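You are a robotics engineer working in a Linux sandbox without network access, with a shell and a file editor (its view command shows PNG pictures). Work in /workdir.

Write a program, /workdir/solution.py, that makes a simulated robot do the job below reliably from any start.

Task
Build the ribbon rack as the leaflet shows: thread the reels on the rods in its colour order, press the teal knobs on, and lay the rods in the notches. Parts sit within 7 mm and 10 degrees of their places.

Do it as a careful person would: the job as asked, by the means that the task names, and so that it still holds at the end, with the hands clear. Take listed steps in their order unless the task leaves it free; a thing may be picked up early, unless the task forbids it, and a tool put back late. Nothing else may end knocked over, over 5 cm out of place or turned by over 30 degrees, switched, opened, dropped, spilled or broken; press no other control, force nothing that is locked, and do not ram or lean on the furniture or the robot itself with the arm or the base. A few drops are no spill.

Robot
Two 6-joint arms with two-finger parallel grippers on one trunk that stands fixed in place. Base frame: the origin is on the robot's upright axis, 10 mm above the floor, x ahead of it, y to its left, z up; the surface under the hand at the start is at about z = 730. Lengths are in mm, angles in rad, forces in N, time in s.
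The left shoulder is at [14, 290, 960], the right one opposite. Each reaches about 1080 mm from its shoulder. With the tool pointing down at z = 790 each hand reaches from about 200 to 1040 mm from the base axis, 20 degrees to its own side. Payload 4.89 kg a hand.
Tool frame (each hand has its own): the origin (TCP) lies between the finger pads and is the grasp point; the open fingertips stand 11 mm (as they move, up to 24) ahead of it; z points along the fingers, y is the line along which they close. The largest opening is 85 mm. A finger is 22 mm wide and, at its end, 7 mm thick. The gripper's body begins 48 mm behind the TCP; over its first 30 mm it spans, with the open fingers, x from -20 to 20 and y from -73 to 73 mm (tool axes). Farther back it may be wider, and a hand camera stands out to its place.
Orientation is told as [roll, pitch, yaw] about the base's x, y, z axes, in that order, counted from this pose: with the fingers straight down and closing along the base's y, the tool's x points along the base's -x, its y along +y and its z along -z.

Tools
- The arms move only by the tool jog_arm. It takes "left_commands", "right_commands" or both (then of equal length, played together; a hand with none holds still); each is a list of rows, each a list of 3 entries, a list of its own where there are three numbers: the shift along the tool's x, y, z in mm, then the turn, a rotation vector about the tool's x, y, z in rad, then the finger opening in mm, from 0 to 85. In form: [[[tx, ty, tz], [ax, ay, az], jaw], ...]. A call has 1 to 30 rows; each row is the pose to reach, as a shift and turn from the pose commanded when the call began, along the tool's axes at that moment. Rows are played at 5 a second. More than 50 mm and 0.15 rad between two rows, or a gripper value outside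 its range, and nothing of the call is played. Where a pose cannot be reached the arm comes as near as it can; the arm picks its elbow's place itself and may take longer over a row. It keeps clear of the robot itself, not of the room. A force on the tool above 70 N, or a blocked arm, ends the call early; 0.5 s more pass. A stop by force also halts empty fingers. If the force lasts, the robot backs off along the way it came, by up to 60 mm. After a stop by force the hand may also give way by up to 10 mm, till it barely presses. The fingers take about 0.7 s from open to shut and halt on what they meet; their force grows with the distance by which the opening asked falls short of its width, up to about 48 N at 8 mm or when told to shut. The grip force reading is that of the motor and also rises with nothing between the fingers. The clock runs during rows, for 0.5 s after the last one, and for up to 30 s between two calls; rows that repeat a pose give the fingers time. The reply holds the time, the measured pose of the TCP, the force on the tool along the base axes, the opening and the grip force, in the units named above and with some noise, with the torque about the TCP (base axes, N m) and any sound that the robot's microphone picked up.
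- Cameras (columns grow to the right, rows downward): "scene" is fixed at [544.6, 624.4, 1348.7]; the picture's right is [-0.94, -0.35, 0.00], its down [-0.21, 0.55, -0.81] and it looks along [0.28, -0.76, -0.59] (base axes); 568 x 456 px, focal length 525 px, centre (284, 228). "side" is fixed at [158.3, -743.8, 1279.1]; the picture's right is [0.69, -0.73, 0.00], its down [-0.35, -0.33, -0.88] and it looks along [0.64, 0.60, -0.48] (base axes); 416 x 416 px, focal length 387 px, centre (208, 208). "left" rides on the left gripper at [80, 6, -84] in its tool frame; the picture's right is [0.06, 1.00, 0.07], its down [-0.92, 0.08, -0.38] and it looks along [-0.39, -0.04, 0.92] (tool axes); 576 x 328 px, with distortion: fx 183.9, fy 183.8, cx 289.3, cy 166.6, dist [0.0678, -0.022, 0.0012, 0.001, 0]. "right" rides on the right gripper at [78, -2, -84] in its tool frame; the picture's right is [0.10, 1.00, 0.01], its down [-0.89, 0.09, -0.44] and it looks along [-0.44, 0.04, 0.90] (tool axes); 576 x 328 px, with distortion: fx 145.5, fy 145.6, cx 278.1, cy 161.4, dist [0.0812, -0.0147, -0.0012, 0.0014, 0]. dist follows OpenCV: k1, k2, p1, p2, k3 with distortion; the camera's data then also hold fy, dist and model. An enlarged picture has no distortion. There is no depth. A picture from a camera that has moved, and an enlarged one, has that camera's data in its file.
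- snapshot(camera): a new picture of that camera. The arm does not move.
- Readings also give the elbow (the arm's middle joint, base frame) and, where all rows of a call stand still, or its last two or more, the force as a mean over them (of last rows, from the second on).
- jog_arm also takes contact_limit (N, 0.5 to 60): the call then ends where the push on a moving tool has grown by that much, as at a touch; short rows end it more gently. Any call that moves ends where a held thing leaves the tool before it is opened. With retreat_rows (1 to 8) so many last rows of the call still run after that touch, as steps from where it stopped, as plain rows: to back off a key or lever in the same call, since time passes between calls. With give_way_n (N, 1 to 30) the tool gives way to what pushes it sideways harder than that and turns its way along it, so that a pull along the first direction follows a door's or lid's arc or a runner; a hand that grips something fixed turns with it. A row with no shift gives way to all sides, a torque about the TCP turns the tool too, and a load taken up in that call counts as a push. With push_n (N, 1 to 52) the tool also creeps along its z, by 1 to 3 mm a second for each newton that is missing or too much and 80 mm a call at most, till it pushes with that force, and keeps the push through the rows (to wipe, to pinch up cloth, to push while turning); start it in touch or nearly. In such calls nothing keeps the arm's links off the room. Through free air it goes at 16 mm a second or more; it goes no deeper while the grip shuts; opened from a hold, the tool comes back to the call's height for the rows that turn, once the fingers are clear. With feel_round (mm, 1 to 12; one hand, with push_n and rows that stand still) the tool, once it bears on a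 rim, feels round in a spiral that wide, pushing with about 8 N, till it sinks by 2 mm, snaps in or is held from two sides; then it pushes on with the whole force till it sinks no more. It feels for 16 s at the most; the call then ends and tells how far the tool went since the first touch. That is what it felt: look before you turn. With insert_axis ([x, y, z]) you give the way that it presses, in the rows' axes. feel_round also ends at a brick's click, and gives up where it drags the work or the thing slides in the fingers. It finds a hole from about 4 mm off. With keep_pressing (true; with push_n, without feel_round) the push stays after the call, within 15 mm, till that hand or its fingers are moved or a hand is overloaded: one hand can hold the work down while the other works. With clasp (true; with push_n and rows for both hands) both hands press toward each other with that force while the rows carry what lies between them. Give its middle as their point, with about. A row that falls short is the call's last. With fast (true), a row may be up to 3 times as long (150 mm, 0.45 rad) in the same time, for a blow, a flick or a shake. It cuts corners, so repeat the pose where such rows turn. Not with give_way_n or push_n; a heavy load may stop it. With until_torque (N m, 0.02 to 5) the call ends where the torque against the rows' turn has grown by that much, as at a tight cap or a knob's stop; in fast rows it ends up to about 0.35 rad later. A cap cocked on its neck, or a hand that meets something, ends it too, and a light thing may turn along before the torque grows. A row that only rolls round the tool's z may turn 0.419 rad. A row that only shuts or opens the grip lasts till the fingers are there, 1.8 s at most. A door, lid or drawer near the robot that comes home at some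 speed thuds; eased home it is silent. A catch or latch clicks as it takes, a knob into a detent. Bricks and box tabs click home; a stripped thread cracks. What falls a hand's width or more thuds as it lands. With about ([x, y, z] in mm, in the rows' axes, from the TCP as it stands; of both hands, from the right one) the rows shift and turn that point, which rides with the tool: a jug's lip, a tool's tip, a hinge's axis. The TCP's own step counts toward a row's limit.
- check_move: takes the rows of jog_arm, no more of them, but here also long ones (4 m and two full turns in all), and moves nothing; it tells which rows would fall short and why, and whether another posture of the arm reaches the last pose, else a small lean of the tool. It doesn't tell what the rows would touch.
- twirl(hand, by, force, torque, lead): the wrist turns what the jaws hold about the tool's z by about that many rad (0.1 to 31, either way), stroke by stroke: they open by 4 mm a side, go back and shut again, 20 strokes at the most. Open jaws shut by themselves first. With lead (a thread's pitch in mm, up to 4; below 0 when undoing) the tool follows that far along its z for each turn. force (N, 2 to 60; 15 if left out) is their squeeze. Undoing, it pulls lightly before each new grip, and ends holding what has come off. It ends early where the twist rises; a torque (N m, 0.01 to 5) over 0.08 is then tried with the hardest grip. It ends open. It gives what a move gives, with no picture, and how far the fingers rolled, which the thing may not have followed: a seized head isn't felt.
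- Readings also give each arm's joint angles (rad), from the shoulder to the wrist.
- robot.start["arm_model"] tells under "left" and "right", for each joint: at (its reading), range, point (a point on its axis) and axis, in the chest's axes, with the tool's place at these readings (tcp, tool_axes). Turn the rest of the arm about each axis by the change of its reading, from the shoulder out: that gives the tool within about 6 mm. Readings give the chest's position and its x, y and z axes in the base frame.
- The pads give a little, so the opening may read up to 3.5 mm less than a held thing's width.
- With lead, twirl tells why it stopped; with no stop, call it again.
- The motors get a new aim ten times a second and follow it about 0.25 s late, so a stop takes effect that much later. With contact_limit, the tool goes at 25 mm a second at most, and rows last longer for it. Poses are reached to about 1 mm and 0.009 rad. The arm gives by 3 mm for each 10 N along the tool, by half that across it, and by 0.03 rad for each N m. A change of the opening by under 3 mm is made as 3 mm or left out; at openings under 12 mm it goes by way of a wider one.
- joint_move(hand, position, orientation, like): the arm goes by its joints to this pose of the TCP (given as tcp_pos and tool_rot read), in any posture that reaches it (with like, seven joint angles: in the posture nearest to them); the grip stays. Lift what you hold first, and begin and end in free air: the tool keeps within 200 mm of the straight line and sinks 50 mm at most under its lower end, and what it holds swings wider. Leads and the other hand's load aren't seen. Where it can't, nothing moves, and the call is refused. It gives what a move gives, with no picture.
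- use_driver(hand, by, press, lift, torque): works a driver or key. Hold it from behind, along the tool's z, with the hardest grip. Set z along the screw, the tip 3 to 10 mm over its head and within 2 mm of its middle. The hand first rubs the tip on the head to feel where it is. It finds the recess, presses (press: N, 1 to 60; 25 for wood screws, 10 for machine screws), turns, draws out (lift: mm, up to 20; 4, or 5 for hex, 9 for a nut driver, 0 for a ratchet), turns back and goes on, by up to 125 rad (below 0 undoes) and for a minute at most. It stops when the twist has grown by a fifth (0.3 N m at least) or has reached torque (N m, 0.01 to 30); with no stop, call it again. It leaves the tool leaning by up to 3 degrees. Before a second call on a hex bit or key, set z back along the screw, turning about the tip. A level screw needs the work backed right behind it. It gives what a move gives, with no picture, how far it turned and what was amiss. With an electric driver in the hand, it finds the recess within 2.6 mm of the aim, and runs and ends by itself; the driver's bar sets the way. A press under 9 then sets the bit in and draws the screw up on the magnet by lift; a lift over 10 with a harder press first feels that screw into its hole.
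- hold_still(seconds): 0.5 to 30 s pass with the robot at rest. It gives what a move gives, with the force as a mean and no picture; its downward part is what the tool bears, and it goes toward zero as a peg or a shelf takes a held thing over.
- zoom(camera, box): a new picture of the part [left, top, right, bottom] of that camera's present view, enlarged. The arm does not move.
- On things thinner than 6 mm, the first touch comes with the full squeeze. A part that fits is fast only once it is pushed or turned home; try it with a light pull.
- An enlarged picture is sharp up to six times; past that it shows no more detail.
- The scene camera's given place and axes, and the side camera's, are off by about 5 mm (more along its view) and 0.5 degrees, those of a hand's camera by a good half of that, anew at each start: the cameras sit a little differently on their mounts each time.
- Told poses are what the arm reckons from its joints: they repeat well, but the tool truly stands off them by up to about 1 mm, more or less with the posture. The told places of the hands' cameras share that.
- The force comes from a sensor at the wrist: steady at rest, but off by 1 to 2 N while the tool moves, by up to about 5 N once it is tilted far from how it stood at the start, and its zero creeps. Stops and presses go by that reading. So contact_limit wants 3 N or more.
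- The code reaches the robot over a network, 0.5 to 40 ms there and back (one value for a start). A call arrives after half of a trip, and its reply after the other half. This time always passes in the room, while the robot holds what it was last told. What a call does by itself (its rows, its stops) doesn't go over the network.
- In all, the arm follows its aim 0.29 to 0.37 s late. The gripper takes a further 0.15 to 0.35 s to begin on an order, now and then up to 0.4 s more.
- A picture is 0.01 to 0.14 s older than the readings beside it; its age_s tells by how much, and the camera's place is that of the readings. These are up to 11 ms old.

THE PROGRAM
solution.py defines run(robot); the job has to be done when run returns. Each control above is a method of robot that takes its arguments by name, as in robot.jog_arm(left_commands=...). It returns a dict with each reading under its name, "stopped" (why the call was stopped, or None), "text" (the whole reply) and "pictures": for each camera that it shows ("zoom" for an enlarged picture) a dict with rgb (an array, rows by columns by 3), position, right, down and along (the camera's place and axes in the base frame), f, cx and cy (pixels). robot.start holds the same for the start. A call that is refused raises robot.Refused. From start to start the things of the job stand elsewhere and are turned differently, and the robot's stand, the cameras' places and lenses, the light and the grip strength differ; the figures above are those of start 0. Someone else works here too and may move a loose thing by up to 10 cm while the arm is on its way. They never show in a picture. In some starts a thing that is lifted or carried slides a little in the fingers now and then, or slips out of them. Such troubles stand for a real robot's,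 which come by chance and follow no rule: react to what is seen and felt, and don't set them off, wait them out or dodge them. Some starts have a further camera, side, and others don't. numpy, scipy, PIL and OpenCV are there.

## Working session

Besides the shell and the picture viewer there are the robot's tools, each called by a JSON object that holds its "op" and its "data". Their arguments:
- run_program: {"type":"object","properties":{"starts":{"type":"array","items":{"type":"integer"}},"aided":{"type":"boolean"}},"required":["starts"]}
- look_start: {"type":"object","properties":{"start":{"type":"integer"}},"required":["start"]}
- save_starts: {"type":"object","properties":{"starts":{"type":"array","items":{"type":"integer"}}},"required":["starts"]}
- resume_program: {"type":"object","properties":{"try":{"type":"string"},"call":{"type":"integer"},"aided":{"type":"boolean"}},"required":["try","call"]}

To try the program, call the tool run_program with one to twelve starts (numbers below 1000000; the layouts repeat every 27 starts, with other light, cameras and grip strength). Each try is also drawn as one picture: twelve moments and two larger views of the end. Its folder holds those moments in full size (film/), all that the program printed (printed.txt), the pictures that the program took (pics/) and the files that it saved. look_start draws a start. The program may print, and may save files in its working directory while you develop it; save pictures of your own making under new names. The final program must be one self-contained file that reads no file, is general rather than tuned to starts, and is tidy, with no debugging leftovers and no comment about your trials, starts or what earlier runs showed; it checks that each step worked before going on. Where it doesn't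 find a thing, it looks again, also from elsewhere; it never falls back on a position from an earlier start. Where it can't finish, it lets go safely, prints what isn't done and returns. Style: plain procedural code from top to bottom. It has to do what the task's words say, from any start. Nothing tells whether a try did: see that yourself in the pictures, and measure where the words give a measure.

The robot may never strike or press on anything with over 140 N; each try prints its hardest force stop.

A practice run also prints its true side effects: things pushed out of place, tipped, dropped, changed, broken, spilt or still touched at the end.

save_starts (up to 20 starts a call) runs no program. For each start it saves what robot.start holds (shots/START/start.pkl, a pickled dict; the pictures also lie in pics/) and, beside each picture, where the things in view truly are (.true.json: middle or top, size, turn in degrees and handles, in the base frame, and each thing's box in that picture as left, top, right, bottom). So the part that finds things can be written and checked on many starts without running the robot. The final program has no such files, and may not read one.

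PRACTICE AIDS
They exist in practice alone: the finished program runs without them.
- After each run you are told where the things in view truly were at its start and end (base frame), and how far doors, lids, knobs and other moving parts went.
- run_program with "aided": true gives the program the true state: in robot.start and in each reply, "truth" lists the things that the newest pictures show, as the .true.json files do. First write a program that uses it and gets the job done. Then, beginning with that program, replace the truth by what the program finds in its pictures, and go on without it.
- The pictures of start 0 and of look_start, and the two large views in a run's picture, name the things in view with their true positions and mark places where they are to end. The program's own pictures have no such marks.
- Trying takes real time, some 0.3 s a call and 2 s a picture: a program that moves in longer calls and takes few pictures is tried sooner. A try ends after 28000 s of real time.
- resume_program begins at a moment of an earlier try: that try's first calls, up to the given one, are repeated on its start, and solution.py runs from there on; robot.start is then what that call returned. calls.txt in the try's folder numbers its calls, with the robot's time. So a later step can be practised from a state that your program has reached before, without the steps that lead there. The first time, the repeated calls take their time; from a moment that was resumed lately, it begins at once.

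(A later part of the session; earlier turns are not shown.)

```bash
cd /workdir && cat src/g_survey.py src/h_plan.py
```

```text
# ---------------------------------------------------------------- taking stock

def distinct(found, least):
    """The finds that match at least so well and do not overlap a better one."""
    kept = []
    for thing in sorted(found, key=lambda thing: -thing["match"]):
        if thing["match"] > least and not any(overlaps(thing, other) for other in kept):
            kept.append(thing)
    return kept


def calibrate(views):
    """Correct the told places of the hand cameras until all views agree on where the reels are."""
    marks, sightings = [], []
    for view in views:
        found = [reel for kind in CARD for reel in search(new_thing(kind), [view], [job["table"] + 10], 7)]
        for reel in distinct(found, 0.6):
            top = points_of(reel, 8.8 * Z)
            if all(length(mark - top) > 28 for mark in marks):
                marks.append(top)
            sightings.append((view, np.argmin(length(marks - top)), project(view, top)))

    def misses(values):
        for hand, fix in zip(HANDS, values[:12].reshape(2, 6)):
            job["camera_fix"][hand] = frame(fix[:3], turn(fix[3:] / 1000))
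        places = values[12:].reshape(-1, 3)
        return np.concatenate([project(view, places[k]) - pixel for view, k, pixel in sightings]
                              + [values[:12] / 25, (places - marks).ravel() / 200])

    if len(sightings) < 20:
        raise Trouble("too few reels in sight")
    result = least_squares(misses, np.concatenate([np.zeros(12), np.ravel(marks)]), loss="cauchy", f_scale=0.5, max_nfev=60)
    misses(result.x)
    note("calibrated", len(marks), len(sightings), np.median(np.abs(result.fun[:2 * len(sightings)])), result.x[:12])  # dbg


def measure_kit(views):
    """The size of the kit and the height of the table: roughly from the reels, then exactly from the base."""
    floors = job["table"] + np.array([4, 12, 20])
    reels = distinct([reel for kind in CARD for reel in search(new_thing(kind), views, floors, 4)], 0.45)
    reels = [fit(reel, views, tilt=0.2, grow=0.05) for reel in reels[:6]]
    if not reels:
        raise Trouble("no reel is in sight")
    job["scale"] = np.median([reel["size"][0] for reel in reels])
    floor = np.median([reel["pose"][2, 3] for reel in reels]) - 8.8 * job["scale"]
    base = fit(search(new_thing("base"), views, [floor - 8, floor], 4)[0], views, grow=0.05)
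    if base["match"] < 0.55:
        raise Trouble("the base is not in sight")
    job.update(scale=base["size"][0], table=base["pose"][2, 3] - 18 * base["size"][0])
    note("kit", job["scale"] * 1000, job["table"], base["match"])  # dbg


def colour_gap(found, thing):
    """How far a find is from the colour of a reel, which may look pale in a strong light."""
    if "colour" not in thing:
        return 0.0
    return min(length(found["tint"] - (1 - pale) * tint(COLOURS[thing["colour"]])) + pale / 4 for pale in (0, 0.2, 0.4, 0.6))


def find_alike(things, views, area):
    """Give poses to things of one shape: reels by their colours, the others by how well they match."""
    model, found = things[0], []
    floors = job["table"] + np.array([0] if model["kind"] in ("board", "leaflet") else [0, 8, 17])
    if model.get("knob"):
        floors = job["table"] + np.arange(0, 100, 9)
    for fallen in (False, True):
        if len(distinct(found, 0.7)) < len(things):
            for size in np.arange(0.91, 1.1, 0.045) if model["kind"] == "leaflet" else [job["scale"]]:
                tried = search(dict(model, size=np.full(3, size)), views, floors, len(things) + 5 + 5 * fallen, fallen, area)
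                found += [other for other in tried if other["match"] > 0.66 * fallen
                          and floors[0] - 5 < outline_of(other)[:, 2].min() < floors[-1] + 15]
    found = distinct(found, 0.45 if model["kind"] in ("board", "leaflet") else 0.58)
    found = [other for other in found if not any(overlaps(other, known) for known in placed_things())]
    costs = np.array([[3 * colour_gap(other, thing) ** 2 - other["match"] for thing in things] for other in found])
    for i, j in zip(*linear_sum_assignment(costs.reshape(len(found), len(things)))):
        if colour_gap(found[i], things[j]) < 0.3:
            things[j].update({key: found[i][key] for key in ("pose", "size", "match", "tint") if key in found[i]})


def take_stock(views, area=WHOLE_TABLE, doubted=None):
    """Find the parts in the area that are missing or have moved. Only the doubted one loses its place if it isn't seen."""
    former = {}
    for thing in placed_things():
        middle = middle_of(thing)[:2]
        if thing["kind"] not in ("board", "leaflet") and "seat" not in thing and all(middle > area[:, 0]) and all(middle < area[:, 1]):
            found = settle_guess(thing, views)
            if found["match"] > 0.6 and colour_gap(found, thing) < 0.3:
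                relocate(thing, found["pose"])
            else:
                former[thing["name"]], thing["pose"] = thing["pose"], None
    missing = [thing for thing in job["things"] if thing["pose"] is None and thing is not job["held"].get("thing")]
    for _, alike in itertools.groupby(missing, key=lambda thing: id(thing["shape"])):
        find_alike(list(alike), views, area)
    note("stock", [(t["name"], None if t["pose"] is None else (round(float(t["match"]), 2), t["pose"][:3, 3].round().tolist(), round(lean_of(t)))) for t in missing])  # dbg
    for thing in missing:
        relocate(thing, former.get(thing["name"]) if thing["pose"] is None and thing is not doubted else thing["pose"])


def relocate(thing, pose):
    """Note a new pose. What sits in the base goes with it."""
    thing["pose"] = pose
    for other in job["things"]:
        if "seat" in other and part("base")["pose"] is not None:
            other["pose"] = part("base")["pose"] @ other["seat"]


def list_kit():
    things = [dict(new_thing(kind), name=name) for kind, name in (
        ("base", "base"), ("board", "first board"), ("board", "second board"), ("leaflet", "leaflet"),
        ("side", "first side"), ("side", "second side"))]
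    things += [dict(new_thing("rod"), name=f"{kind} rod", reels=[], knob=None) for kind in CARD]
    things += [dict(new_thing(kind), name=f"{colour} {kind} reel", colour=colour) for kind in CARD for colour in COLOURS]
    return things + [dict(new_thing("knob"), name=name) for name in ("first knob", "second knob")]


def part(name):
    return next(thing for thing in job["things"] if thing["name"] == name)


def find_bench():
    """The frame of the work place: in the middle between the boards, with x toward the leaflet's back."""
    middle = (middle_of(part("first board")) + middle_of(part("second board"))) / 2
    left = -part("leaflet")["pose"][:3, 0]
    job["bench"] = frame(middle, np.column_stack([np.cross(left, Z), left, Z]))


def depth_points(hand, pictures):
    """Points in space on which two stereo pairs agree, from three pictures taken along the camera's rows."""
    view = make_view(hand, pictures[0])
    first = cv2.cvtColor(view["rgb"], cv2.COLOR_RGB2GRAY)
    pixels = np.stack(np.indices(first.shape)[::-1], axis=-1).astype(float)
    sight = rays(view, pixels)
    matcher = cv2.StereoSGBM_create(0, 96, 5, P1=200, P2=1200, uniquenessRatio=12, speckleWindowSize=60, speckleRange=1)
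    nearness = []
    for picture in pictures[1:]:
        other = dict(view, told=told_camera(picture))
        there = project(other, camera_of(other)[:3, 3] + 1000 * sight).astype(np.float32)
        second = cv2.remap(cv2.cvtColor(picture["rgb"], cv2.COLOR_RGB2GRAY), there, None, cv2.INTER_LINEAR)
        baseline = (inverse(camera_of(view)) @ camera_of(other))[0, 3]
        way = 1 if baseline > 0 else -1
        pair = [np.pad(image[:, ::way], ((0, 0), (96, 0))) for image in (first, second)]
        nearness.append(matcher.compute(*pair)[:, 96:][:, ::way] / 16 / view["f"] / max(abs(baseline), 1))
    rough, fine = nearness
    sure = (fine > 1 / 800) & (np.abs(rough - fine) < 0.06 * fine)
    sure = ndimage.binary_opening(sure, np.ones((5, 5))) & (cv2.blur(np.abs(cv2.Sobel(first, cv2.CV_32F, 1, 0)), (3, 3)) > 14)
    return camera_of(view)[:3, 3] + sight[sure] / fine[sure][:, None]


def map_clutter(points):
    """Keep the points of whatever else stands on the table, and fill in the room under them."""
    height = points[:, 2] - job["table"]
    cells, counts = np.unique(np.round(points[(height > 30) & (height < 320) & (points[:, 0] > 350)] / 12), axis=0, return_counts=True)
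    points = 12 * cells[counts > 5]
    for thing in job["things"]:
        if thing["pose"] is not None:
            beneath = np.minimum(points, [np.inf, np.inf, job["table"] + 4]) if thing["kind"] == "board" else points
            points = points[distance_to(thing, beneath) > (5 if thing["kind"] == "board" else 40)]
    points = points[cKDTree(points).query_ball_point(points, 26, return_length=True) > 5]
    filled = np.vstack([points - fall * Z for fall in range(0, 320, 12)])
    job["clutter"] = cKDTree(np.unique(filled[filled[:, 2] > job["table"]], axis=0))


def contrasts(colours):
    """How the tints of a set of colours differ from each other, whatever the light and however faint they are."""
    tints = tint(colours) - tint(colours).mean(0)
    return tints / max(np.linalg.norm(tints), 1e-6)


def read_row(drawing, view, kind):
    """The colours of one row of reels in the leaflet's drawing, from the rod's head on, or None if they are unclear."""
    cell = np.array(list(itertools.product(np.linspace(93.1, 100.1, 15), np.linspace(*LEAFLET_ROWS[kind], 30), [0])))
    seen = contrasts([colours_at(dict(view, others=[]), points_of(drawing, cell + 12.2 * k * X)).mean(0) for k in range(len(COLOURS))])
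    known = dict(zip(COLOURS, contrasts(list(COLOURS.values()))))
    ranked = sorted((((seen - [known[name] for name in order]) ** 2).sum(), order) for order in itertools.permutations(COLOURS))
    return ranked[0][1] if ranked[0][0] < 0.5 * ranked[1][0] else None


def read_leaflet(views):
    """The colour order of each rod, as most of the views that show the drawing from above read it."""
    leaflet = part("leaflet")
    drawing = dict(leaflet, shape={"loops": leaflet["shape"]["loops"][1:], "pitch": 3})
    guesses = [dict(drawing, pose=drawing["pose"] @ frame((x, y, 0))) for x in range(-16, 17, 4) for y in (-4, 0, 4)]
    drawing = best_fit(guesses, nearest_views(drawing, views, 0.99, 3), shift=8, rise=8, spin=0.01, grow=0.02)
    for kind in CARD:
        orders = [read_row(drawing, view, kind) for view in nearest_views(drawing, views, 0.99)]
        orders = [order for order in orders if order]
        order = max(orders, key=orders.count, default=None)
        note("leaflet", drawing["match"], kind, order, orders.count(order), len(orders))  # dbg
        if orders.count(order) <= max(1, len(orders) / 2):
            raise Trouble("the leaflet can't be read")
        part(f"{kind} rod")["order"] = [f"{colour} {kind} reel" for colour in order]


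# ---------------------------------------------------------------- choosing grips, places and ways

def lean_of(thing):
    return np.degrees(np.arccos(np.clip(thing["pose"][2, 2], -1, 1)))


def spun(thing, pose):
    """All poses in which a thing looks the same, the first with its y axis level."""
    if thing["kind"] == "side":
        return [pose]
    first = np.arctan2(pose[2, 1], pose[2, 0]) if abs(pose[2, 2]) < 0.999 else -np.arctan2(pose[1, 0], pose[0, 0])
    return [pose @ frame(axes=turn((first + angle) * Z)) for angle in np.arange(24) * np.pi / 12]


def new_grip(thing, point, width, degrees, beyond, cost, aside=0.0, facing=np.eye(3)):
    """The tool's pose on a thing: leaning so from its axis, with the fingertips so far beyond the gripped point."""
    width *= thing["size"][0]
    axes = facing @ turn(np.radians(degrees) * Y) @ FINGERS_DOWN
    return {"tool": frame(thing["size"] * point, axes) @ frame((aside, 0, beyond - fingertip(width))), "width": width, "cost": cost}


def shallow_grip(thing, point, width, degrees, depth, cost, facing=np.eye(3)):
    """A grip whose lowest finger corner reaches only so far under the gripped point."""
    aside = np.clip(degrees / 3, -7, 7)
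    beyond = (depth - (11 - abs(aside)) * np.sin(np.radians(abs(degrees)))) / np.cos(np.radians(degrees))
    return new_grip(thing, point, width, degrees, beyond, cost, aside, facing)


def grips_on(thing):
    """The ways to hold a thing, the preferred first. Each comes a second time with the fingers only just open."""
    kind = thing["kind"]
    if kind in CARD:
        width = 2 * thing["shape"]["drums"][0][0]
        grips = [shallow_grip(thing, 0 * Z, width, a, 6, abs(a) / 12) for a in (0, 12, -12, 24, -24, 36, -36)]
        grips += [new_grip(thing, 0 * Z, width, a, 9, abs(a) / 8) for a in (50, -50, 65, -65, 82, -82)]
    elif kind == "side":
        grips = [new_grip(thing, (lean * 1.1, y, z), 8, a, 10, abs(y) / 25 + abs(a) / 15 + abs(lean),
                          facing=turn(np.radians(lean) * Y) @ turn(way * np.pi / 2 * Z))
                 for y, z in ((6, 50), (-16, 46), (36, 52), (58, 62), (-57, 42)) for a in (0, 20, -20)
                 for lean in (0, 4, -4) for way in (1, -1)]
        grips += [shallow_grip(thing, (0, y, z), width, a, 2.7, 9, turn(face * np.pi / 2 * Y) @ turn(np.radians(spin + way) * Z))
                  for y, z, width, spin, leans in SIDE_EDGE_GRIPS for a in leans for face in (1, -1) for way in (0, 180)]
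    elif kind == "knob":
        grips = [new_grip(thing, 22 * Z, 32, a, max(10 - abs(a) / 12, 5), abs(a) / 12) for a in range(-105, 106, 15)]
        grips += [shallow_grip(thing, 21 * Z, 32, a, 4.3, 6, turn(np.pi * X)) for a in (0, 18, -18, 35, -35, 48, -48)]
    elif thing["knob"]:
        width = 2 * thing["reels"][0]["shape"]["drums"][0][0]
        grips = [new_grip(thing, (COLLAR + 3 * REEL) * Z, width, a, 11, abs(abs(a) - 62) / 15 + (a < 0))
                 for a in (45, -45, 55, -55, 65, -65, 75, -75, 85, -85, 105, -105)]
    elif thing["reels"]:
        grips = [new_grip(thing, 140 * Z, 10, 0, min(25, 138 - COLLAR - REEL * len(thing["reels"])), 3)]
    else:
        grips = [new_grip(thing, 125 * Z, 10, a, 18, abs(a) / 12) for a in (0, 15, -15, 30, -30)]
        grips += [new_grip(thing, z * Z, 10, a, beyond, 4 + abs(z - 55) / 30 - beyond / 4, -7 * np.sin(np.radians(2 * a)))
                  for z in (55, 75, 100) for a in (40, -40, 52, -52, 64, -64, 76, -76, 94, -94, 115, -115) for beyond in (1, 5)]
    fitting = []
    for grip, (wider, cost, gap) in itertools.product(grips, ((17, 0, 3), (7, 12, 0))):
        opening = min(grip["width"] + wider, 85)
        centres, radii = arm_balls("left", grip["tool"], opening)
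        if (distance_to(dict(thing, pose=np.eye(4)), centres) - radii)[:-10].min() > gap:
            fitting.append(dict(grip, opening=opening, release=min(opening, grip["width"] + 12), cost=grip["cost"] + cost))
    return sorted(fitting, key=lambda grip: grip["cost"])


def backed_off(poses, rise):
    """Tool poses so much higher, after the fingers have first slid off along their pads."""
    raised = poses.copy()
    raised[..., :3, 3] += min(rise, 25) * unit(Z - poses[..., 2:3, 1] * poses[..., :3, 1]) + max(rise - 25, 0) * Z
    return raised


def easiest(hand, poses, opening, skip):
    """The cost of coming straight down to the best of these tool poses, and its index. What has failed costs more."""
    poses = np.array(poses)
    spare = np.minimum(spare_reach(hand, poses), spare_reach(hand, frame(25 * Z) @ poses))
    usable = np.nonzero((spare > 0) & (poses[:, 2, 2] < -0.05) & (np.abs(poses[:, 2, 1]) < 0.6))[0]
    gaps = np.full(len(poses), 40.0)
    for lifts, slides in (([0], []), ([15, 35, 60, 90, 125], [25, 55])):
        if len(usable):
            raised = np.array([frame(lift * Z) @ poses[usable] for lift in lifts] + [backed_off(poses[usable], s) for s in slides])
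            gaps[usable] = np.minimum(gaps[usable], room_for(hand, raised, opening, skip).min(0))
            usable = usable[gaps[usable] > 1]
    if not len(usable):
        return np.inf, None
    poses = poses[usable]
    costs = (40 / np.minimum(gaps[usable], 20) - 2 + 10 / (spare[usable] + 5) + 0.12 * np.abs(roll_of(hand, poses))
             + 1 + poses[:, 2, 2] + 2 * np.abs(poses[:, 2, 1]) + np.maximum(-OUTWARD[hand] * poses[:, 1, 3], 0) / 500)
    for failed in job["shunned"]:
        alike = (np.abs(poses[:, :3, 1] @ failed[:3, 1]) > 0.85) & (poses[:, :3, 2] @ failed[:3, 2] > 0.9)
        costs += 6 * (alike & (length((poses - failed)[:, :3, 3]) < 15))
    return costs.min(), usable[costs.argmin()]


def plan_move(thing, goals, skip=(), ignore=(), enough=0.0):
    """The hand and the tool's pose on the thing with which it is best taken to one of the goals, or None."""
    best, starts = {"cost": np.inf}, spun(thing, thing["pose"])
    ends = [pose for goal in goals for pose in spun(thing, goal)]
    if thing["kind"] in CARD and lean_of(thing) > 40:
        starts += [pose @ frame(axes=turn(np.pi * X)) for pose in starts]
    for grip, hand in itertools.product(grips_on(thing), HANDS):
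        if not ends or best["cost"] < max(grip["cost"] + 0.7, enough):
            break
        taking, index = easiest(hand, starts @ grip["tool"], grip["opening"], [thing["name"], *ignore])
        if grip["cost"] + taking < best["cost"]:
            cost = grip["cost"] + taking + easiest(hand, ends @ grip["tool"], grip["release"], [thing["name"], *skip])[0]
            if cost < best["cost"]:
                best = dict(grip, hand=hand, cost=cost, start=starts[index], thing=thing, goals=goals)
    return best if "hand" in best else None


def standing_places(thing, points):
    """The floor under these points, and how good a place each is to stand a thing on and work at it with either hand."""
    points = points * [1, 1, 0] + job["table"] * Z
    on_bench = carry(inverse(job["bench"]), points)
    merit = np.minimum(on_bench[:, 0] + 40, 0) / 50 + np.minimum(job["clutter"].query(points + 40 * Z)[0], 170) / 30
    level = on_bench[:, 0] > -140
    for other in placed_things([thing["name"]]):
        if other["kind"] == "board":
            u, v, _ = own_points(other, points).T
            inside = -corner_distance(np.abs(u) - 121, np.abs(v + 40.5) - 163.5)
            points[inside > 0, 2] = other["pose"][2, 3]
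            level &= (np.abs(inside) > 26) & (np.hypot(u, v) > 50) & (corner_distance(np.abs(u) - 40, np.abs(v - 80) - 14) > 28)
    near, far = np.full(len(points), 75.0), np.full(len(points), 160.0)
    for other in placed_things([thing["name"]]):
        if other["kind"] != "board":
            gaps = cKDTree(outline_of(other)[:, :2]).query(points[:, :2])[0] * (distance_to(other, points + 9 * Z) > 0)
            near = np.minimum(near, gaps)
            far = np.minimum(far, gaps + {"rod": 0, "side": 30, "base": 45, "leaflet": 0}.get(other["kind"], 999))
    spare = np.min([posture(hand, points + 230 * Z, -Z)[2] for hand in HANDS], axis=0)
    merit += near / 12 + far / 22 + np.minimum(spare, 60) / 20 - np.abs(points[:, 1]) / 300
    return points, np.where(level & (near > 30) & (spare > 0), merit, -np.inf)


def free_places(thing, count=3, slack=1.0):
    """The best places to stand a thing on, well apart, each with its merit."""
    points, merit = standing_places(thing, np.array(list(itertools.product(range(440, 860, 8), range(-360, 361, 8), [0.0]))))
    places, least = [], merit.max() - slack
    while len(places) < count and merit.max() > least:
        places.append((points[merit.argmax()], merit.max()))
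        merit = np.where(length(points - places[-1][0]) > 70, merit, -np.inf)
    if not places:
        raise Trouble(f"there is no free place for the {thing['name']}")
    return places


def resting_goals(thing, fallen, *choice):
    """Poses in which the thing rests on a free place, clear of all else."""
    rests = resting_poses(thing, fallen)[:2 if thing["kind"] in ("side", "knob") else 1]
    turns = range(0, 360, 45) if fallen or thing["kind"] == "side" else [0]
    goals = [frame(point, turn(np.radians(angle) * Z)) @ shifted(rest, middle_of(dict(thing, pose=rest)) * [-fallen, -fallen, 0])
             for point, _ in free_places(thing, *choice) for rest in rests for angle in (turns if rest[2, 2] > -0.9 else [0])]
    return [goal for goal in goals if free_space(outline_of(dict(thing, pose=goal)) + 3 * Z, 0, [thing["name"]]).min() > 4]


def plan_room(thing, goals, skip):
    """Where no grip serves: a move that lays the thing so that one does, or else shifts a part that is in the way."""
    upright = resting_goals(thing, False, 6, 6)
    grip = plan_move(thing, upright)
    if grip:
        return grip
    halts = [pose for pose in resting_goals(thing, True, 6, 6) if lean_of(thing) > 10
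             and plan_move(dict(thing, pose=pose), goals + upright, skip, enough=1e3)]
    grip = plan_move(thing, halts)
    loose = [other for other in placed_things([thing["name"]]) if other["kind"] not in ("base", "board", "leaflet")
             and "seat" not in other and grips_on(other)]
    loose.sort(key=lambda other: distance_to(thing, outline_of(other)).min() - np.ptp(outline_of(other)[:, 2]) / 2)
    for count in range(1, 5):
        if not grip and plan_move(thing, goals + upright + halts, skip, [other["name"] for other in loose[:count]]):
            for other in loose[:count][::-1]:
                away = [goal for goal in resting_goals(other, False, 6, 6) if length((goal - other["pose"])[:2, 3]) > 90]
                grip = grip or plan_move(other, away)
    if not grip:
        raise Trouble(f"the {thing['name']} is out of the hands' reach")
    return grip


def within_reach(hand, pose):
    """The pose, drawn in toward the arm's foot if it is too far out."""
    inward = unit((np.array([60, 420 * OUTWARD[hand], 0]) - pose[:3, 3]) * [1, 1, 0])
    drawn = (shifted(pose, pull * inward) for pull in range(0, 200, 4))
    return next((near for near in drawn if posture(hand, near[:3, 3], near[:3, 2])[2] > 0), pose)


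def load_points(hand, poses):
    """Points on the fingertips and on what they hold, for these tool poses."""
    points = np.array(rectangle(-11, 11, -45, 45, 24), float)
    if job["held"].get("hand") == hand:
        points = np.vstack([points, outline_of(dict(job["held"]["thing"], pose=job["held"]["pose"]))[::3]])
    return points @ np.swapaxes(poses[..., :3, :3], -1, -2) + poses[..., None, :3, 3]


def upward(hand, pose, rise):
    return [within_reach(hand, step) for step in straight(pose, shifted(pose, rise * Z), 35)]


def climb(hand, pose, height):
    """The way up from a pose until the fingers, their load and the camera are so high over the table."""
    lowest = min(load_points(hand, pose)[:, 2].min(), (pose @ job["mount"][hand])[2, 3] - 25)
    return upward(hand, pose, max(job["table"] + height - lowest, 0))


def way_to(hand, goal):
    """Up, across and down to a pose, no higher than there is need to."""
    ways = []
    for height, upright in itertools.product((195, 245, 300, 350), (False, True)):
        up, down = climb(hand, tool(hand), height), climb(hand, goal, height)[::-1]
        corners = [up[-1], down[0]]
        if upright:
            middle = within_reach(hand, frame((up[-1] + down[0])[:3, 3] / 2, FINGERS_DOWN))[:3, 3]
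            corners.insert(1, pose_with_roll(hand, middle, -Z, np.mean(roll_of(hand, np.array(corners)))))
        across = np.array([pose for a, b in zip(corners, corners[1:]) for pose in sweep(hand, a, b)])
        gaps = np.minimum(room_for(hand, across, max(job["opening"][hand], 50)), free_space(load_points(hand, across), 0).min(-1) + 10)
        ways.append((min(gaps.min(), 25 + 3 * (spare_reach(hand, across).min() + 3)), up + list(across) + down))
        if ways[-1][0] >= 25:
            break
    gap, path = max(ways, key=lambda way: way[0])
    if gap < 3:
        raise Trouble("the arm finds no free way")
    return [pose for a, b in zip([tool(hand)] + path, path + [goal]) for pose in straight(a, b)]
```

```bash
cd /workdir && cat src/i_hand.py
```

```text
# ---------------------------------------------------------------- handling

def load():
    """The held thing, where it is now."""
    return dict(job["held"]["thing"], pose=tool(job["held"]["hand"]) @ job["held"]["pose"])


def is_gripping(grip):
    reading, hand = job["reading"], grip["hand"]
    return reading[hand + "_width"] > grip["width"] - 4.8 and reading[hand + "_grasp_force"] > 2


def move(hand, path, **options):
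    """Move one hand and see that it keeps its load. Tells whether a touch that was allowed ended the move."""
    stop, held = play({hand: path}, **options), job["held"]
    if stop and "left the tool" in stop:
        play({hand: 4 * [tool(hand)]})
    if held and not is_gripping(held):
        held["thing"]["pose"] = load()["pose"]
        job.update(held={}, doubted=held["thing"])
        raise Trouble(f"the {held['thing']['name']} slipped out of the fingers")
    if stop and not options:
        raise Trouble(stop)
    return bool(stop)


def park(hand):
    if length((tool(hand) - rest_pose(hand))[:3, 3]) > 10:
        move(hand, way_to(hand, rest_pose(hand)))


def travel(hand, goal):
    park(OTHER[hand])
    move(hand, way_to(hand, goal) + [goal])


def adjust(hand, goal, within=0.7):
    """Go to a pose nearby, and make up for what the arm falls short."""
    for _ in range(4):
        move(hand, straight(tool(hand), goal, 20) + [goal])
        if length((tool(hand) - goal)[:2, 3]) < within:
            break


def lower(hand, goal, step=5.0):
    """Go slowly to a pose. Tells whether something was touched on the way."""
    return move(hand, straight(tool(hand), goal, step), contact_limit=5)


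def push_down(hand, force, **options):
    move(hand, 4 * [tool(hand)], push_n=force, insert_axis=(-tool(hand)[2, :3]).tolist(), **options)


def look_at(hand, thing, in_front=()):
    middle, balls = middle_of(thing), finger_balls(job["reading"][hand + "_width"]) - [0, 0, 0, 1.2]
    fingers = {"shape": {"balls": balls}, "pose": tool(hand), "size": np.ones(3)}
    return among_others(look(hand, middle, length(outline_of(thing) - middle).max() + 12), thing, [fingers, *in_front])


def check_place(hand, thing):
    """See that a thing is about where it is thought to be, and note its place exactly.

    A poor view will do for a thing that has just been seen there from three sides.
    """
    job["doubted"] = thing
    view = look_at(hand, thing, [load()] if job["held"] else [])
    freedoms = dict(shift=4, rise=0.2, tilt=0.05 * (thing["kind"] in CARD), spin=0.05)
    found = fit(thing, [view], **freedoms)
    if found["match"] < 0.6:
        aside = best_fit([dict(thing, pose=shifted(thing["pose"], 5 * way)) for way in heading(0.9 * np.arange(7))], [view], **freedoms)
        note("  aside?", found["match"], aside["match"])  # dbg
        found = aside if aside["match"] > max(found["match"] + 0.15, 0.55) else found
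    note("  place", thing["name"], found["match"], (found["pose"] - thing["pose"])[:3, 3])  # dbg
    keep("place", view, thing, found)  # dbg
    if found["match"] > 0.45:
        relocate(thing, fit_core(found, view, [0], shift=1, rise=0.2, spin=0)["pose"])
    elif job["unmoved"] is not thing or found["match"] < 0.25:
        raise Trouble(f"the {thing['name']} is not where it was expected")


def squared(pose):
    """A pose in the tool's frame, as the pads make it if they lie flat on a side's faces."""
    across = pose[:3, 0]
    if abs(across[1]) < 0.9:
        return pose
    return frame(pose[:3, 3] * [1, 0, 1], swing(across, np.sign(across[1]) * Y) @ pose[:3, :3])


def check_load(hand):
    """See how the held thing sits in the fingers."""
    held, thing = job["held"], load()
    if thing["kind"] == "side":
        thing["shape"] = dict(thing["shape"], play=0.3)
    view = look_at(hand, thing)
    found = fit(thing, [view], shift=1, rise=1, tilt=0.1 if thing["kind"] in CARD else 0.02, spin=0.02)
    if found["match"] < 0.7:
        slips = [frame((x, 0, z), turn(angle * Y)) for x in (-8, -4, 0, 4, 8) for z in (-3, 1, 5, 9) for angle in (-0.25, 0, 0.25)]
        guesses = [dict(thing, pose=tool(hand) @ slip @ held["pose"]) for slip in slips]
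        slipped = best_fit(guesses, [view], shift=3, rise=3, tilt=0.1)
        note("  slipped?", found["match"], slipped["match"])  # dbg
        found = slipped if slipped["match"] > found["match"] + 0.1 else found
    note("  load", thing["name"], found["match"], (inverse(tool(hand)) @ found["pose"] - held["pose"])[:3, 3], np.degrees(turn_vector((inverse(tool(hand)) @ found["pose"] @ inverse(held["pose"]))[:3, :3])))  # dbg
    keep("load", view, thing, found)  # dbg
    if found["match"] > 0.4:
        found = fit_core(found, view, [0, -1.3, -2.6], shift=1.5, rise=1.5, spin=0)
        held["pose"] = squared(inverse(tool(hand)) @ found["pose"])


def tool_for(goal, height=0.0):
    """The tool's pose, turned no more than is needed, that holds its load so high over the goal."""
    now = load()
    if now["kind"] != "side":
        goal = frame(goal[:3, 3], swing(now["pose"][:3, 2], goal[:3, 2]) @ now["pose"][:3, :3])
    return shifted(goal, height * Z) @ inverse(job["held"]["pose"])


def best_end(goals, skip):
    """Of all the poses that the goals allow the held thing, the one that is easiest to reach, or None."""
    held = job["held"]
    ends = [pose for goal in goals for pose in spun(held["thing"], goal)]
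    index = easiest(held["hand"], ends @ inverse(held["pose"]), held["release"], skip)[1] if ends else None
    return None if index is None else ends[index]


def carry_over(goals, skip, height):
    """Bring the held thing so high over the best of the goals, and give that one.

    Where the camera looks down on a reel or knob, it stops short so as not to hide the goal.
    """
    hand, end = job["held"]["hand"], best_end(goals, skip)
    if end is None:
        raise Trouble(f"there is no room to put the {load()['name']} in its place")
    pose = end @ inverse(job["held"]["pose"])
    if skip and pose[2, 0] > 0:
        pose = shifted(pose, pose[:3, 2] * [-90, -90, 0])
    travel(hand, upward(hand, pose, height)[-1])
    check_load(hand)
    return end


def let_go(hand):
    held = job["held"]
    held["thing"]["pose"] = load()["pose"]
    job.update(held={}, doubted=held["thing"])
    set_opening(hand, held["release"])
    move(hand, straight(tool(hand), backed_off(tool(hand), 25), 10) + upward(hand, backed_off(tool(hand), 25), 70))


def grasp(grip):
    hand, thing = grip["hand"], grip["thing"]
    note("take", thing["name"], hand, grip["cost"], thing["pose"][:3, 3], lean_of(thing), np.degrees(np.arctan2(grip["tool"][0, 2], -grip["tool"][2, 2])))  # dbg
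    thing["pose"], job["opening"][hand], job["doubted"] = grip["start"], grip["opening"], thing
    travel(hand, upward(hand, backed_off(thing["pose"] @ grip["tool"], 25), 75)[-1])
    for height in (25, 0):
        check_place(hand, thing)
        goal = thing["pose"] @ grip["tool"]
        touched = lower(hand, backed_off(goal, height))
        if (touched or not height) and length((tool(hand) - goal)[:3, 3]) > 3:
            job["shunned"].append(goal)
            raise Trouble(f"the fingers did not get down to the {thing['name']}")
    width = set_opening(hand, grip["width"] - 6 if grip["width"] > 18 else 0)
    note("  width", width, grip["width"], job["reading"][hand + "_grasp_force"], (tool(hand) - thing["pose"] @ grip["tool"])[:3, 3])  # dbg
    if width > grip["width"] + 3 or not is_gripping(grip):
        set_opening(hand, grip["opening"])
        raise Trouble(f"the fingers missed the {thing['name']}")
    thing["pose"], job["held"] = None, dict(grip, pose=squared(inverse(grip["tool"])))
    heights = [*np.arange(0.75, 9, 0.75), 10, 13, 17, 22] if thing.get("reels") else [7, 14, 22]
    move(hand, [shifted(tool(hand), height * Z) for height in heights])


def take_up(thing, goals, skip=()):
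    """Get the thing into a hand that can bring it to one of the goals, and give that hand."""
    if job["held"] and (job["held"]["thing"] is not thing or best_end(goals, skip) is None):
        set_down()
    for _ in range(5):
        if job["held"]:
            return job["held"]["hand"]
        grip = plan_move(locate(thing), goals, skip)
        grasp(grip or plan_room(thing, goals, skip))
        if not grip:
            set_down(job["held"]["goals"])
    raise Trouble(f"the {thing['name']} can't be gripped")


def set_down(goals=()):
    """Put the held thing on one of these places, or else on any free one, upright if the grip allows it."""
    hand, thing = job["held"]["hand"], job["held"]["thing"]
    for fallen in (False, True):
        if best_end(goals, ()) is None:
            goals = resting_goals(thing, fallen, 6, 6)
    end = carry_over(goals, (), 35)
    if not lower(hand, tool_for(end, 5)):
        lower(hand, tool_for(end, -10), 1.0)
    note("  down", (load()["pose"] - end)[:3, 3], job["reading"][hand + "_wrist_force"])  # dbg
    let_go(hand)
    thing["pose"] = frame([*thing["pose"][:2, 3], end[2, 3]], end[:3, :3])
    check_place(hand, thing)


# ---------------------------------------------------------------- looking over the table

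def tour(with_depth):
    """Wide views of the whole table from both hands, each time from other places, and points on what stands there."""
    views, rows = [], []
    job["tours"] += 1
    aside = 25 * np.sin(2.1 * (job["tours"] - 1))
    for x, left, right, pitch, yaw in ((540, 410, -160, 0, 0), (540, 160, -410, 0, 0), (790, 160, -410, -0.25, 0),
                                       (790, 410, -160, -0.25, 0), (690, 300, -300, 0, -1.9), (690, 300, -300, -0.45, 0),
                                       (690, 300, -300, 0, 1.9), (600, 170, -170, -1.0, 0)):
        move_both({hand: frame((x - aside, y, 1075), tool_axes(0.3 * OUTWARD[hand] * (abs(y) > 400), pitch, yaw))
                   for hand, y in zip(HANDS, (left, right))})
        views += [look_wide(hand) for hand in HANDS]
        if with_depth and left != -right:
            rows += [(hand, []) for hand in HANDS]
            for step in np.array([0, 20, 30]) * -np.sign(left + right):
                if step:
                    move_both({hand: shifted(tool(hand), step * (tool(hand) @ job["mount"][hand])[:3, 0]) for hand in HANDS})
                for hand, row in rows[-2:]:
                    row.append(enlarge(hand, (-1.2, -0.75), (1.2, 0.6)))
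    move_both({hand: rest_pose(hand) for hand in HANDS})
    keep_tour(views, rows)  # dbg
    return views, rows


def move_both(goals):
    stop = play({hand: sweep(hand, tool(hand), goal) + [goal] for hand, goal in goals.items()})
    if stop:
        raise Trouble(stop)


def survey():
    """Find the kit and whatever else is on the table, and read the leaflet."""
    job.update(things=[], camera_fix={hand: np.eye(4) for hand in HANDS}, scale=0.96, table=732.0)
    move_both({hand: shifted(tool(hand), (1080 - tool(hand)[2, 3]) * Z) for hand in HANDS})
    views, rows = tour(with_depth=True)
    calibrate(views)
    measure_kit(views)
    job["things"] = list_kit()
    take_stock(views)
    for name in ("base", "first board", "second board", "leaflet"):
        if part(name)["pose"] is None:
            raise Trouble(f"the {name} is not in sight")
    find_bench()
    map_clutter(np.vstack([depth_points(hand, row) for hand, row in rows]))
    read_leaflet(views)


def search_table():
    if job["held"]:
        set_down()
    for hand in HANDS:
        park(hand)
        job["opening"][hand] = 85
    take_stock(tour(with_depth=False)[0])


def locate(thing):
    """The thing, searched for first if its place is unknown."""
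    if thing["pose"] is None:
        search_table()
    if thing["pose"] is None:
        raise Trouble(f"the {thing['name']} is nowhere to be seen")
    return thing


def vantage(hand, point, roll):
    """A pose from which the hand looks down on a point, as steeply as the arm's reach and the room allow, or None."""
    outward = unit((point - rest_pose(hand)[:3, 3] + 300 * X) * [1, 1, 0])
    for slope, height in itertools.product(np.arange(0, 1, 0.15), (235, 320)):
        pose = pose_with_roll(hand, point + height * (Z - slope * outward), unit(slope * outward - Z), roll)
        if spare_reach(hand, pose) > 5 and room_for(hand, pose, 85) > 25:
            return pose
    return None


def look_around(thing):
    """Look from three sides at where a thing was last known to be, and take stock there."""
    point = np.append(middle_of(thing)[:2], job["table"])
    hand, views = HANDS[int(point[1] < 0)], []
    for roll in (-2.0, 0.0, 2.0):
        pose = vantage(hand, point, roll)
        if pose is not None:
            travel(hand, pose)
            if not job["held"] and job["opening"][hand] < 85:
                set_opening(hand, 85)
            views.append(without(look_wide(hand), [load()] if job["held"] else []))
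    keep_around(views, thing)  # dbg
    take_stock(views, np.add.outer(point[:2], (-170, 170)), thing)
    job["unmoved"] = thing if thing["pose"] is not None and length((middle_of(thing) - point)[:2]) < 3 else None
```

```bash
cd /workdir && cat src/j_steps.py src/z_main.py dbg.py
```

```text
# ---------------------------------------------------------------- the steps of the job

def off_by(thing, pose):
    """How far a thing is from a pose, in mm; a turn about a round thing's axis doesn't count."""
    if thing["pose"] is None:
        return np.inf
    points = rectangle(0, 0, -40, 40, 0) if thing["kind"] == "side" else [0 * Z, 2 * own_points(thing, middle_of(thing)) + 5 * Z]
    return length(points_of(thing, points) - points_of(dict(thing, pose=pose), points)).max()


def nearest_loose(kind, pose):
    loose = [thing for thing in job["things"] if thing["kind"] == kind and "seat" not in thing]
    return min(loose, key=lambda thing: 0 if thing is job["held"].get("thing") else off_by(thing, pose))


def on_rod(rod, height):
    return rod["pose"] @ frame(rod["size"] * height * Z)


def confirm(hand, thing, pose, slack):
    """After letting go, see that the thing has come to rest in this pose."""
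    thing["pose"] = pose
    check_place(hand, thing)
    if off_by(thing, pose) > slack:
        raise Trouble(f"the {thing['name']} is not in its place")


def join(rod, thing):
    """From now on the reel or knob is a part of the rod."""
    job["things"] = [other for other in job["things"] if other is not thing]
    rod.update({"knob": thing} if thing["kind"] == "knob" else {"reels": rod["reels"] + [thing]})
    rod["shape"], job["doubted"] = rod_shape(rod["reels"], rod["knob"]), rod


def stand_rod(kind, slack=4.0):
    """See to it that the rod stands on its head, with room round it, where both hands reach it."""
    rod = part(f"{kind} rod")
    if rod is not job["held"].get("thing"):
        merit = standing_places(rod, locate(rod)["pose"][None, :3, 3])[1][0]
        if lean_of(rod) < 3 and (rod["reels"] or merit > free_places(rod)[0][1] - slack):
            rod["pose"] = frame(rod["pose"][:3, 3])
            return rod
    goals = resting_goals(rod, False)
    take_up(rod, goals)
    set_down(goals)
    if lean_of(rod) > 3:
        raise Trouble(f"the {kind} rod does not stand yet")
    return rod


def ready_rod(kind):
    """Bring a rod to its working place at once, unless a side has to go first."""
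    rod = part(f"{kind} rod")
    if job["held"] or (rod["pose"] is not None and plan_move(rod, resting_goals(rod, False))):
        stand_rod(kind, slack=2.0)


def seat_side(slot):
    base = locate(part("base"))
    seat = frame(base["size"] * slot)
    side = nearest_loose("side", base["pose"] @ seat)
    if off_by(side, base["pose"] @ seat) > 3:
        hand = take_up(side, [base["pose"] @ seat])
        carry_over([base["pose"] @ seat], (), 75)
        check_place(hand, base)
        adjust(hand, tool_for(base["pose"] @ seat, 23), 0.3)
        lower(hand, tool_for(base["pose"] @ seat, -1.5), 1.5)
        note("  in", (load()["pose"] - base["pose"] @ seat)[:3, 3], job["reading"][hand + "_wrist_force"])  # dbg
        if (load()["pose"] - base["pose"])[2, 3] > 10:
            push_down(hand, 10, feel_round=3)
            note("  felt", (load()["pose"] - base["pose"] @ seat)[:3, 3], job["reading"][hand + "_wrist_force"])  # dbg
        if (load()["pose"] - base["pose"])[2, 3] > 10:
            raise Trouble("the side did not go into its slot")
        let_go(hand)
        check_place(hand, base)
        confirm(hand, side, base["pose"] @ seat, 3)
    side["seat"] = seat


def find_hidden():
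    """Look for the parts that the sides hid where they stood."""
    if len(placed_things()) < len(job["things"]):
        search_table()


def is_on(rod, thing, height):
    return rod["pose"] is not None and off_by(thing, on_rod(rod, height)) < 4


def slip_on(thing, rod, start, end, rest):
    """Take a reel or knob over the rod's tip from one height on the rod to another, and let it slide to its rest."""
    hand = take_up(thing, [on_rod(rod, end)], [rod["name"]])
    carry_over([on_rod(rod, end)], [rod["name"]], start + 55 - end)
    check_place(hand, rod)
    for aside in [0 * Z, *1.4 * heading(np.arange(6) * np.pi / 3)]:
        adjust(hand, shifted(tool_for(on_rod(rod, start)), aside), 0.5)
        lower(hand, shifted(tool_for(on_rod(rod, max(start - 18, end))), aside), 2.0)
        note("  on", (load()["pose"] - on_rod(rod, max(start - 18, end)))[:3, 3], job["reading"][hand + "_wrist_force"])  # dbg
        if own_points(rod, load()["pose"][:3, 3])[2] < start - 11.5:
            break
    else:
        raise Trouble(f"the {thing['name']} did not go over the rod's tip")
    if start - 18 > end:
        lower(hand, shifted(tool_for(on_rod(rod, end)), aside))
    let_go(hand)
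    confirm(hand, thing, on_rod(rod, rest), 12)
    if off_by(thing, on_rod(rod, rest)) > 2.5:
        rod["pose"] = shifted(rod["pose"], (thing["pose"] - rod["pose"])[:3, 3] * [1, 1, 0])


def thread_reel(kind):
    rod = part(f"{kind} rod")
    reel, height = part(rod["order"][len(rod["reels"])]), COLLAR + REEL * (len(rod["reels"]) + 0.5)
    if not is_on(rod, reel, height):
        slip_on(reel, stand_rod(kind), ROD_TIP + 15, max(95, height + 2), height)
    join(rod, reel)


def press_knob(kind):
    rod = stand_rod(kind)
    knob = nearest_loose("knob", on_rod(rod, KNOB_SEAT))
    if not is_on(rod, knob, KNOB_SEAT + 1):
        job["snapped"] = False
        slip_on(knob, rod, ROD_TIP + 6, KNOB_SEAT + 2, KNOB_SEAT + 1)
    top = on_rod(rod, KNOB_SEAT + 28)
    top[:2, 3] = knob["pose"][:2, 3]
    poses = spun(knob, top) @ frame(fingertip(0) * Z, FINGERS_DOWN)
    (cost, index), hand = min(((easiest(hand, poses, 0, [rod["name"], knob["name"]]), hand) for hand in HANDS),
                              key=lambda choice: choice[0][0] + length((tool(choice[1]) - top)[:3, 3]) / 100)
    if index is None:
        raise Trouble("no hand can press on the knob")
    job["opening"][hand] = 0
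    travel(hand, shifted(poses[index], 40 * Z))
    check_place(hand, knob)
    adjust(hand, shifted(poses[index], 8 * Z))
    lower(hand, shifted(poses[index], -4 * Z), 1.5)
    for force in (15, 25, 37, 52):
        push_down(hand, force)
        note("  press", force, job["snapped"], (tool(hand) - poses[index])[:3, 3], job["reading"][hand + "_wrist_force"])  # dbg
        if job["snapped"]:
            break
    proud = (tool(hand) - poses[index])[2, 3]
    move(hand, upward(hand, tool(hand), 70))
    if not job["snapped"] and abs(proud) > 1.5:
        raise Trouble("the knob did not snap on")
    join(rod, knob)


def lay_rod(kind):
    base, rod = locate(part("base")), part(f"{kind} rod")
    seat = frame(base["size"] * NOTCHES[kind], turn(np.pi / 2 * Y))
    if off_by(rod, base["pose"] @ seat) > 4.5:
        hand = take_up(rod, [base["pose"] @ seat])
        carry_over([base["pose"] @ seat], (), 75)
        check_place(hand, base)
        adjust(hand, tool_for(base["pose"] @ seat, 38))
        check_load(hand)
        adjust(hand, tool_for(base["pose"] @ seat, 38))
        lower(hand, tool_for(base["pose"] @ seat, -1), 2.0)
        note("  laid", (load()["pose"] - base["pose"] @ seat)[:3, 3], job["reading"][hand + "_wrist_force"])  # dbg
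        if off_by(load(), base["pose"] @ seat) > 6:
            raise Trouble(f"the {kind} rod did not go into its notches")
        let_go(hand)
        check_place(hand, base)
        confirm(hand, rod, base["pose"] @ seat, 4.5)
    rod["seat"] = seat


def recover():
    """After a trouble: lift the hands clear, and see how things stand where it happened."""
    for hand in HANDS:
        move(hand, climb(hand, tool(hand), 195))
    if job["doubted"] and job["doubted"]["pose"] is not None:
        look_around(job["doubted"])


def attempt(step, *arguments):
    """Try a step until it has worked, five times at the most. Tells whether it has."""
    job.update(doubted=None, unmoved=None, shunned=[])
    for count in range(5):
        try:
            note("STEP", step.__name__, arguments, count, "call", job.get("calls"))  # dbg
            keep_state(step, arguments, count)  # dbg
            if count:
                recover()
            step(*arguments)
            return True
        except (Trouble, job["robot"].Refused) as trouble:
            note("TROUBLE", trouble)  # dbg
            print(f"Trouble: {trouble}")
    return False


def withdraw():
    """Put down whatever is held, and take both hands away from the work."""
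    if job["held"]:
        set_down()
    for hand in HANDS:
        park(hand)


def run(robot):
    job.update(robot=robot, reading=robot.start, lens=robot.start["pictures"], opening={hand: 85 for hand in HANDS},
               held={}, snapped=False, tours=0, bench=np.eye(4), clutter=cKDTree(np.empty((0, 3))))
    job["mount"] = {hand: inverse(tool(hand)) @ told_camera(job["lens"][hand]) for hand in HANDS}
    steps = [("find the parts and read the leaflet", survey)]
    steps += [(f"stand the {kind} rod up", ready_rod, kind) for kind in CARD]
    steps += [(f"put side {k + 1} into its slot", seat_side, slot) for k, slot in enumerate(SLOTS)]
    steps += [("find the remaining parts", find_hidden)]
    steps += [(f"thread {kind} reel {k + 1}", thread_reel, kind) for kind in CARD for k in range(len(COLOURS))]
    steps += [(f"press a knob onto the {kind} rod", press_knob, kind) for kind in CARD]
    steps += [(f"lay the {kind} rod into its notches", lay_rod, kind) for kind in CARD]
    steps = begin_debug(steps)  # dbg
    while steps and attempt(*steps[0][1:]):
        steps.pop(0)
    attempt(withdraw)
    print("Not done: " + "; ".join(step[0] for step in steps) if steps else "The ribbon rack is built.")


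import pickle, os, time as _time
np.set_printoptions(precision=2, suppress=True, linewidth=200)
RESUME = None
_count = itertools.count()
def note(*a):
    a = [round(float(x), 2) if isinstance(x, (float, np.floating)) else x for x in a]
    with open("log.txt", "a") as f: print("%6.1f" % job.get("reading", {}).get("time", 0), *a, file=f)
def dump(name, what):
    pickle.dump(what, open(name + ".pkl", "wb"))
def _slim(v):
    return dict({k: x for k, x in v.items() if k not in ("tree", "pixels", "angles")}, rgb=cv2.imencode(".png", np.clip(v["rgb"], 0, 255).astype(np.uint8))[1], valid=cv2.imencode(".png", v["valid"].astype(np.uint8))[1])
def _state():
    return {k: v for k, v in job.items() if k not in ("robot", "steps")}
def keep(tag, view, thing, found):
    with open("looks.pkl", "ab") as f: pickle.dump(dict(tag=tag, time=job["reading"]["time"], view=_slim(view), thing=thing, found=found, tool=tool(view["hand"])), f)
def keep_tour(views, rows):
    dump("tour%d" % job["tours"], dict(views=[_slim(v) for v in views], trios=rows, job=_state()))
def keep_around(views, thing):
    dump("around%d" % job["reading"]["time"], dict(views=[_slim(v) for v in views], name=thing["name"], job=_state()))
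def keep_state(step, arguments, count):
    with open("states.pkl", "ab") as f: pickle.dump(dict(_state(), left=len(job["steps"]), lens=None), f)
def heard(r):
    for line in r["text"].split("\n"):
        if "heard" in line or "out of reach" in line: note("  !", line[:170])
class _Counting:
    def __init__(s, robot): s.r = robot; s.Refused = robot.Refused
    def __getattr__(s, n):
        def f(**k):
            job["calls"] = job.get("calls", 0) + 1
            return getattr(s.r, n)(**k)
        return f
def begin_debug(steps):
    job["robot"] = _Counting(job["robot"]); job["steps"] = steps
    return steps
```

{"op": "run_program", "data": {"starts": [35,42], "aided": true}}

```text
start 35: the program ran to its end; ended at 688 s after 462 calls; force stops 0; side effects: none; picture: runs/027_start35/film.png
truly, at the start (base frame, mm): ribbon rack base middle [712.0, 107.0, 739.0], turned -91.0 degrees; rack side middle [795.0, 394.0, 790.0], turned 88.0 degrees; reel rod middle [658.0, 392.0, 811.0], turned -22.0 degrees; pink twine reel middle [770.0, -65.0, 747.0], turned -35.0 degrees; yellow twine reel middle [615.0, -16.0, 739.0], turned -2.0 degrees; green twine reel middle [756.0, 332.0, 747.0], turned 43.0 degrees; blue twine reel middle [530.0, 481.0, 747.0], turned 4.0 degrees; purple twine reel middle [541.0, 263.0, 739.0], turned -27.0 degrees; red twine reel middle [700.0, -13.0, 743.0], turned -66.0 degrees; rack side middle [832.0, -113.0, 790.0], turned 108.0 degrees; reel rod middle [875.0, -188.0, 811.0], turned 34.0 degrees; blue ribbon reel middle [700.0, -150.0, 747.0], turned 159.0 degrees; red ribbon reel middle [637.0, 320.0, 747.0], turned -125.0 degrees; yellow ribbon reel middle [761.0, -252.0, 747.0], turned 50.0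 degrees; purple ribbon reel middle [524.0, 334.0, 747.0], turned 48.0 degrees; pink ribbon reel middle [674.0, 469.0, 747.0], turned -178.0 degrees
truly, at the end (base frame, mm): ribbon rack base middle [711.0, 108.0, 739.0], turned -91.0 degrees; rack side middle [713.0, 172.0, 785.0], turned -1.0 degrees; reel rod middle [747.0, 115.0, 821.0], turned -2.0 degrees; pink twine reel middle [677.0, 150.0, 786.0], turned 179.0 degrees; yellow twine reel middle [676.0, 132.0, 786.0], turned 179.0 degrees; green twine reel middle [676.0, 115.0, 786.0], turned 179.0 degrees; blue twine reel middle [675.0, 97.0, 786.0], turned 179.0 degrees; purple twine reel middle [675.0, 80.0, 786.0], turned -1.0 degrees; red twine reel middle [674.0, 62.0, 786.0], turned 179.0 degrees; rack side middle [709.0, 44.0, 785.0], turned -1.0 degrees; reel rod middle [676.0, 117.0, 787.0], turned -1.0 degrees; blue ribbon reel middle [748.0, 152.0, 820.0], turned -2.0 degrees; red ribbon reel middle [747.0, 135.0, 820.0], turned -2.0 degrees; yellow ribbon reel middle [747.0, 113.0, 820.0], turned 178.0 degrees; purple ribbon reel middle [746.0, 96.0, 820.0], turned 178.0 degrees; pink ribbon reel middle [746.0, 78.0, 820.0], turned 178.0 degrees
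The ribbon rack is built.

start 42: the program ran to its end; ended at 775 s after 524 calls; force stops 0; side effects: none; picture: runs/027_start42/film.png
truly, at the start (base frame, mm): ribbon rack base middle [759.0, -74.0, 749.0], turned -174.0 degrees; rack side middle [809.0, 218.0, 800.0], turned 92.0 degrees; reel rod middle [637.0, 445.0, 750.0], turned -168.0 degrees; pink twine reel middle [803.0, 91.0, 755.0], turned 66.0 degrees; yellow twine reel middle [630.0, -260.0, 757.0], turned -89.0 degrees; green twine reel middle [565.0, 324.0, 757.0], turned -92.0 degrees; blue twine reel middle [831.0, -196.0, 757.0], turned -68.0 degrees; purple twine reel middle [850.0, 252.0, 757.0], turned -119.0 degrees; red twine reel middle [770.0, -264.0, 757.0], turned -67.0 degrees; rack side middle [855.0, -312.0, 800.0], turned -82.0 degrees; reel rod middle [674.0, -403.0, 821.0], turned -31.0 degrees; blue ribbon reel middle [710.0, 332.0, 757.0], turned -90.0 degrees; red ribbon reel middle [613.0, -389.0, 757.0], turned 107.0 degrees; yellow ribbon reel middle [784.0, -460.0, 754.0], turned 90.0 degrees; purple ribbon reel middle [541.0, 204.0, 757.0], turned -162.0 degrees; pink ribbon reel middle [591.0, -198.0, 749.0], turned 127.0 degrees
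truly, at the end (base frame, mm): ribbon rack base middle [768.0, -74.0, 749.0], turned -174.0 degrees; rack side middle [705.0, -80.0, 795.0], turned -84.0 degrees; reel rod middle [771.0, -38.0, 797.0], turned -84.0 degrees; pink twine reel middle [808.0, -34.0, 796.0], turned 96.0 degrees; yellow twine reel middle [790.0, -36.0, 796.0], turned -84.0 degrees; green twine reel middle [769.0, -39.0, 796.0], turned -84.0 degrees; blue twine reel middle [752.0, -40.0, 796.0], turned -84.0 degrees; purple twine reel middle [734.0, -42.0, 796.0], turned -84.0 degrees; red twine reel middle [717.0, -44.0, 796.0], turned -84.0 degrees; rack side middle [831.0, -67.0, 795.0], turned -83.0 degrees; reel rod middle [780.0, -109.0, 831.0], turned -84.0 degrees; blue ribbon reel middle [816.0, -105.0, 830.0], turned -84.0 degrees; red ribbon reel middle [799.0, -106.0, 830.0], turned 96.0 degrees; yellow ribbon reel middle [778.0, -109.0, 830.0], turned 96.0 degrees; purple ribbon reel middle [760.0, -111.0, 830.0], turned 96.0 degrees; pink ribbon reel middle [743.0, -112.0, 830.0], turned 96.0 degrees
Trouble: the side did not go into its slot
Trouble: the pink ribbon reel slipped out of the fingers
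The ribbon rack is built.
```

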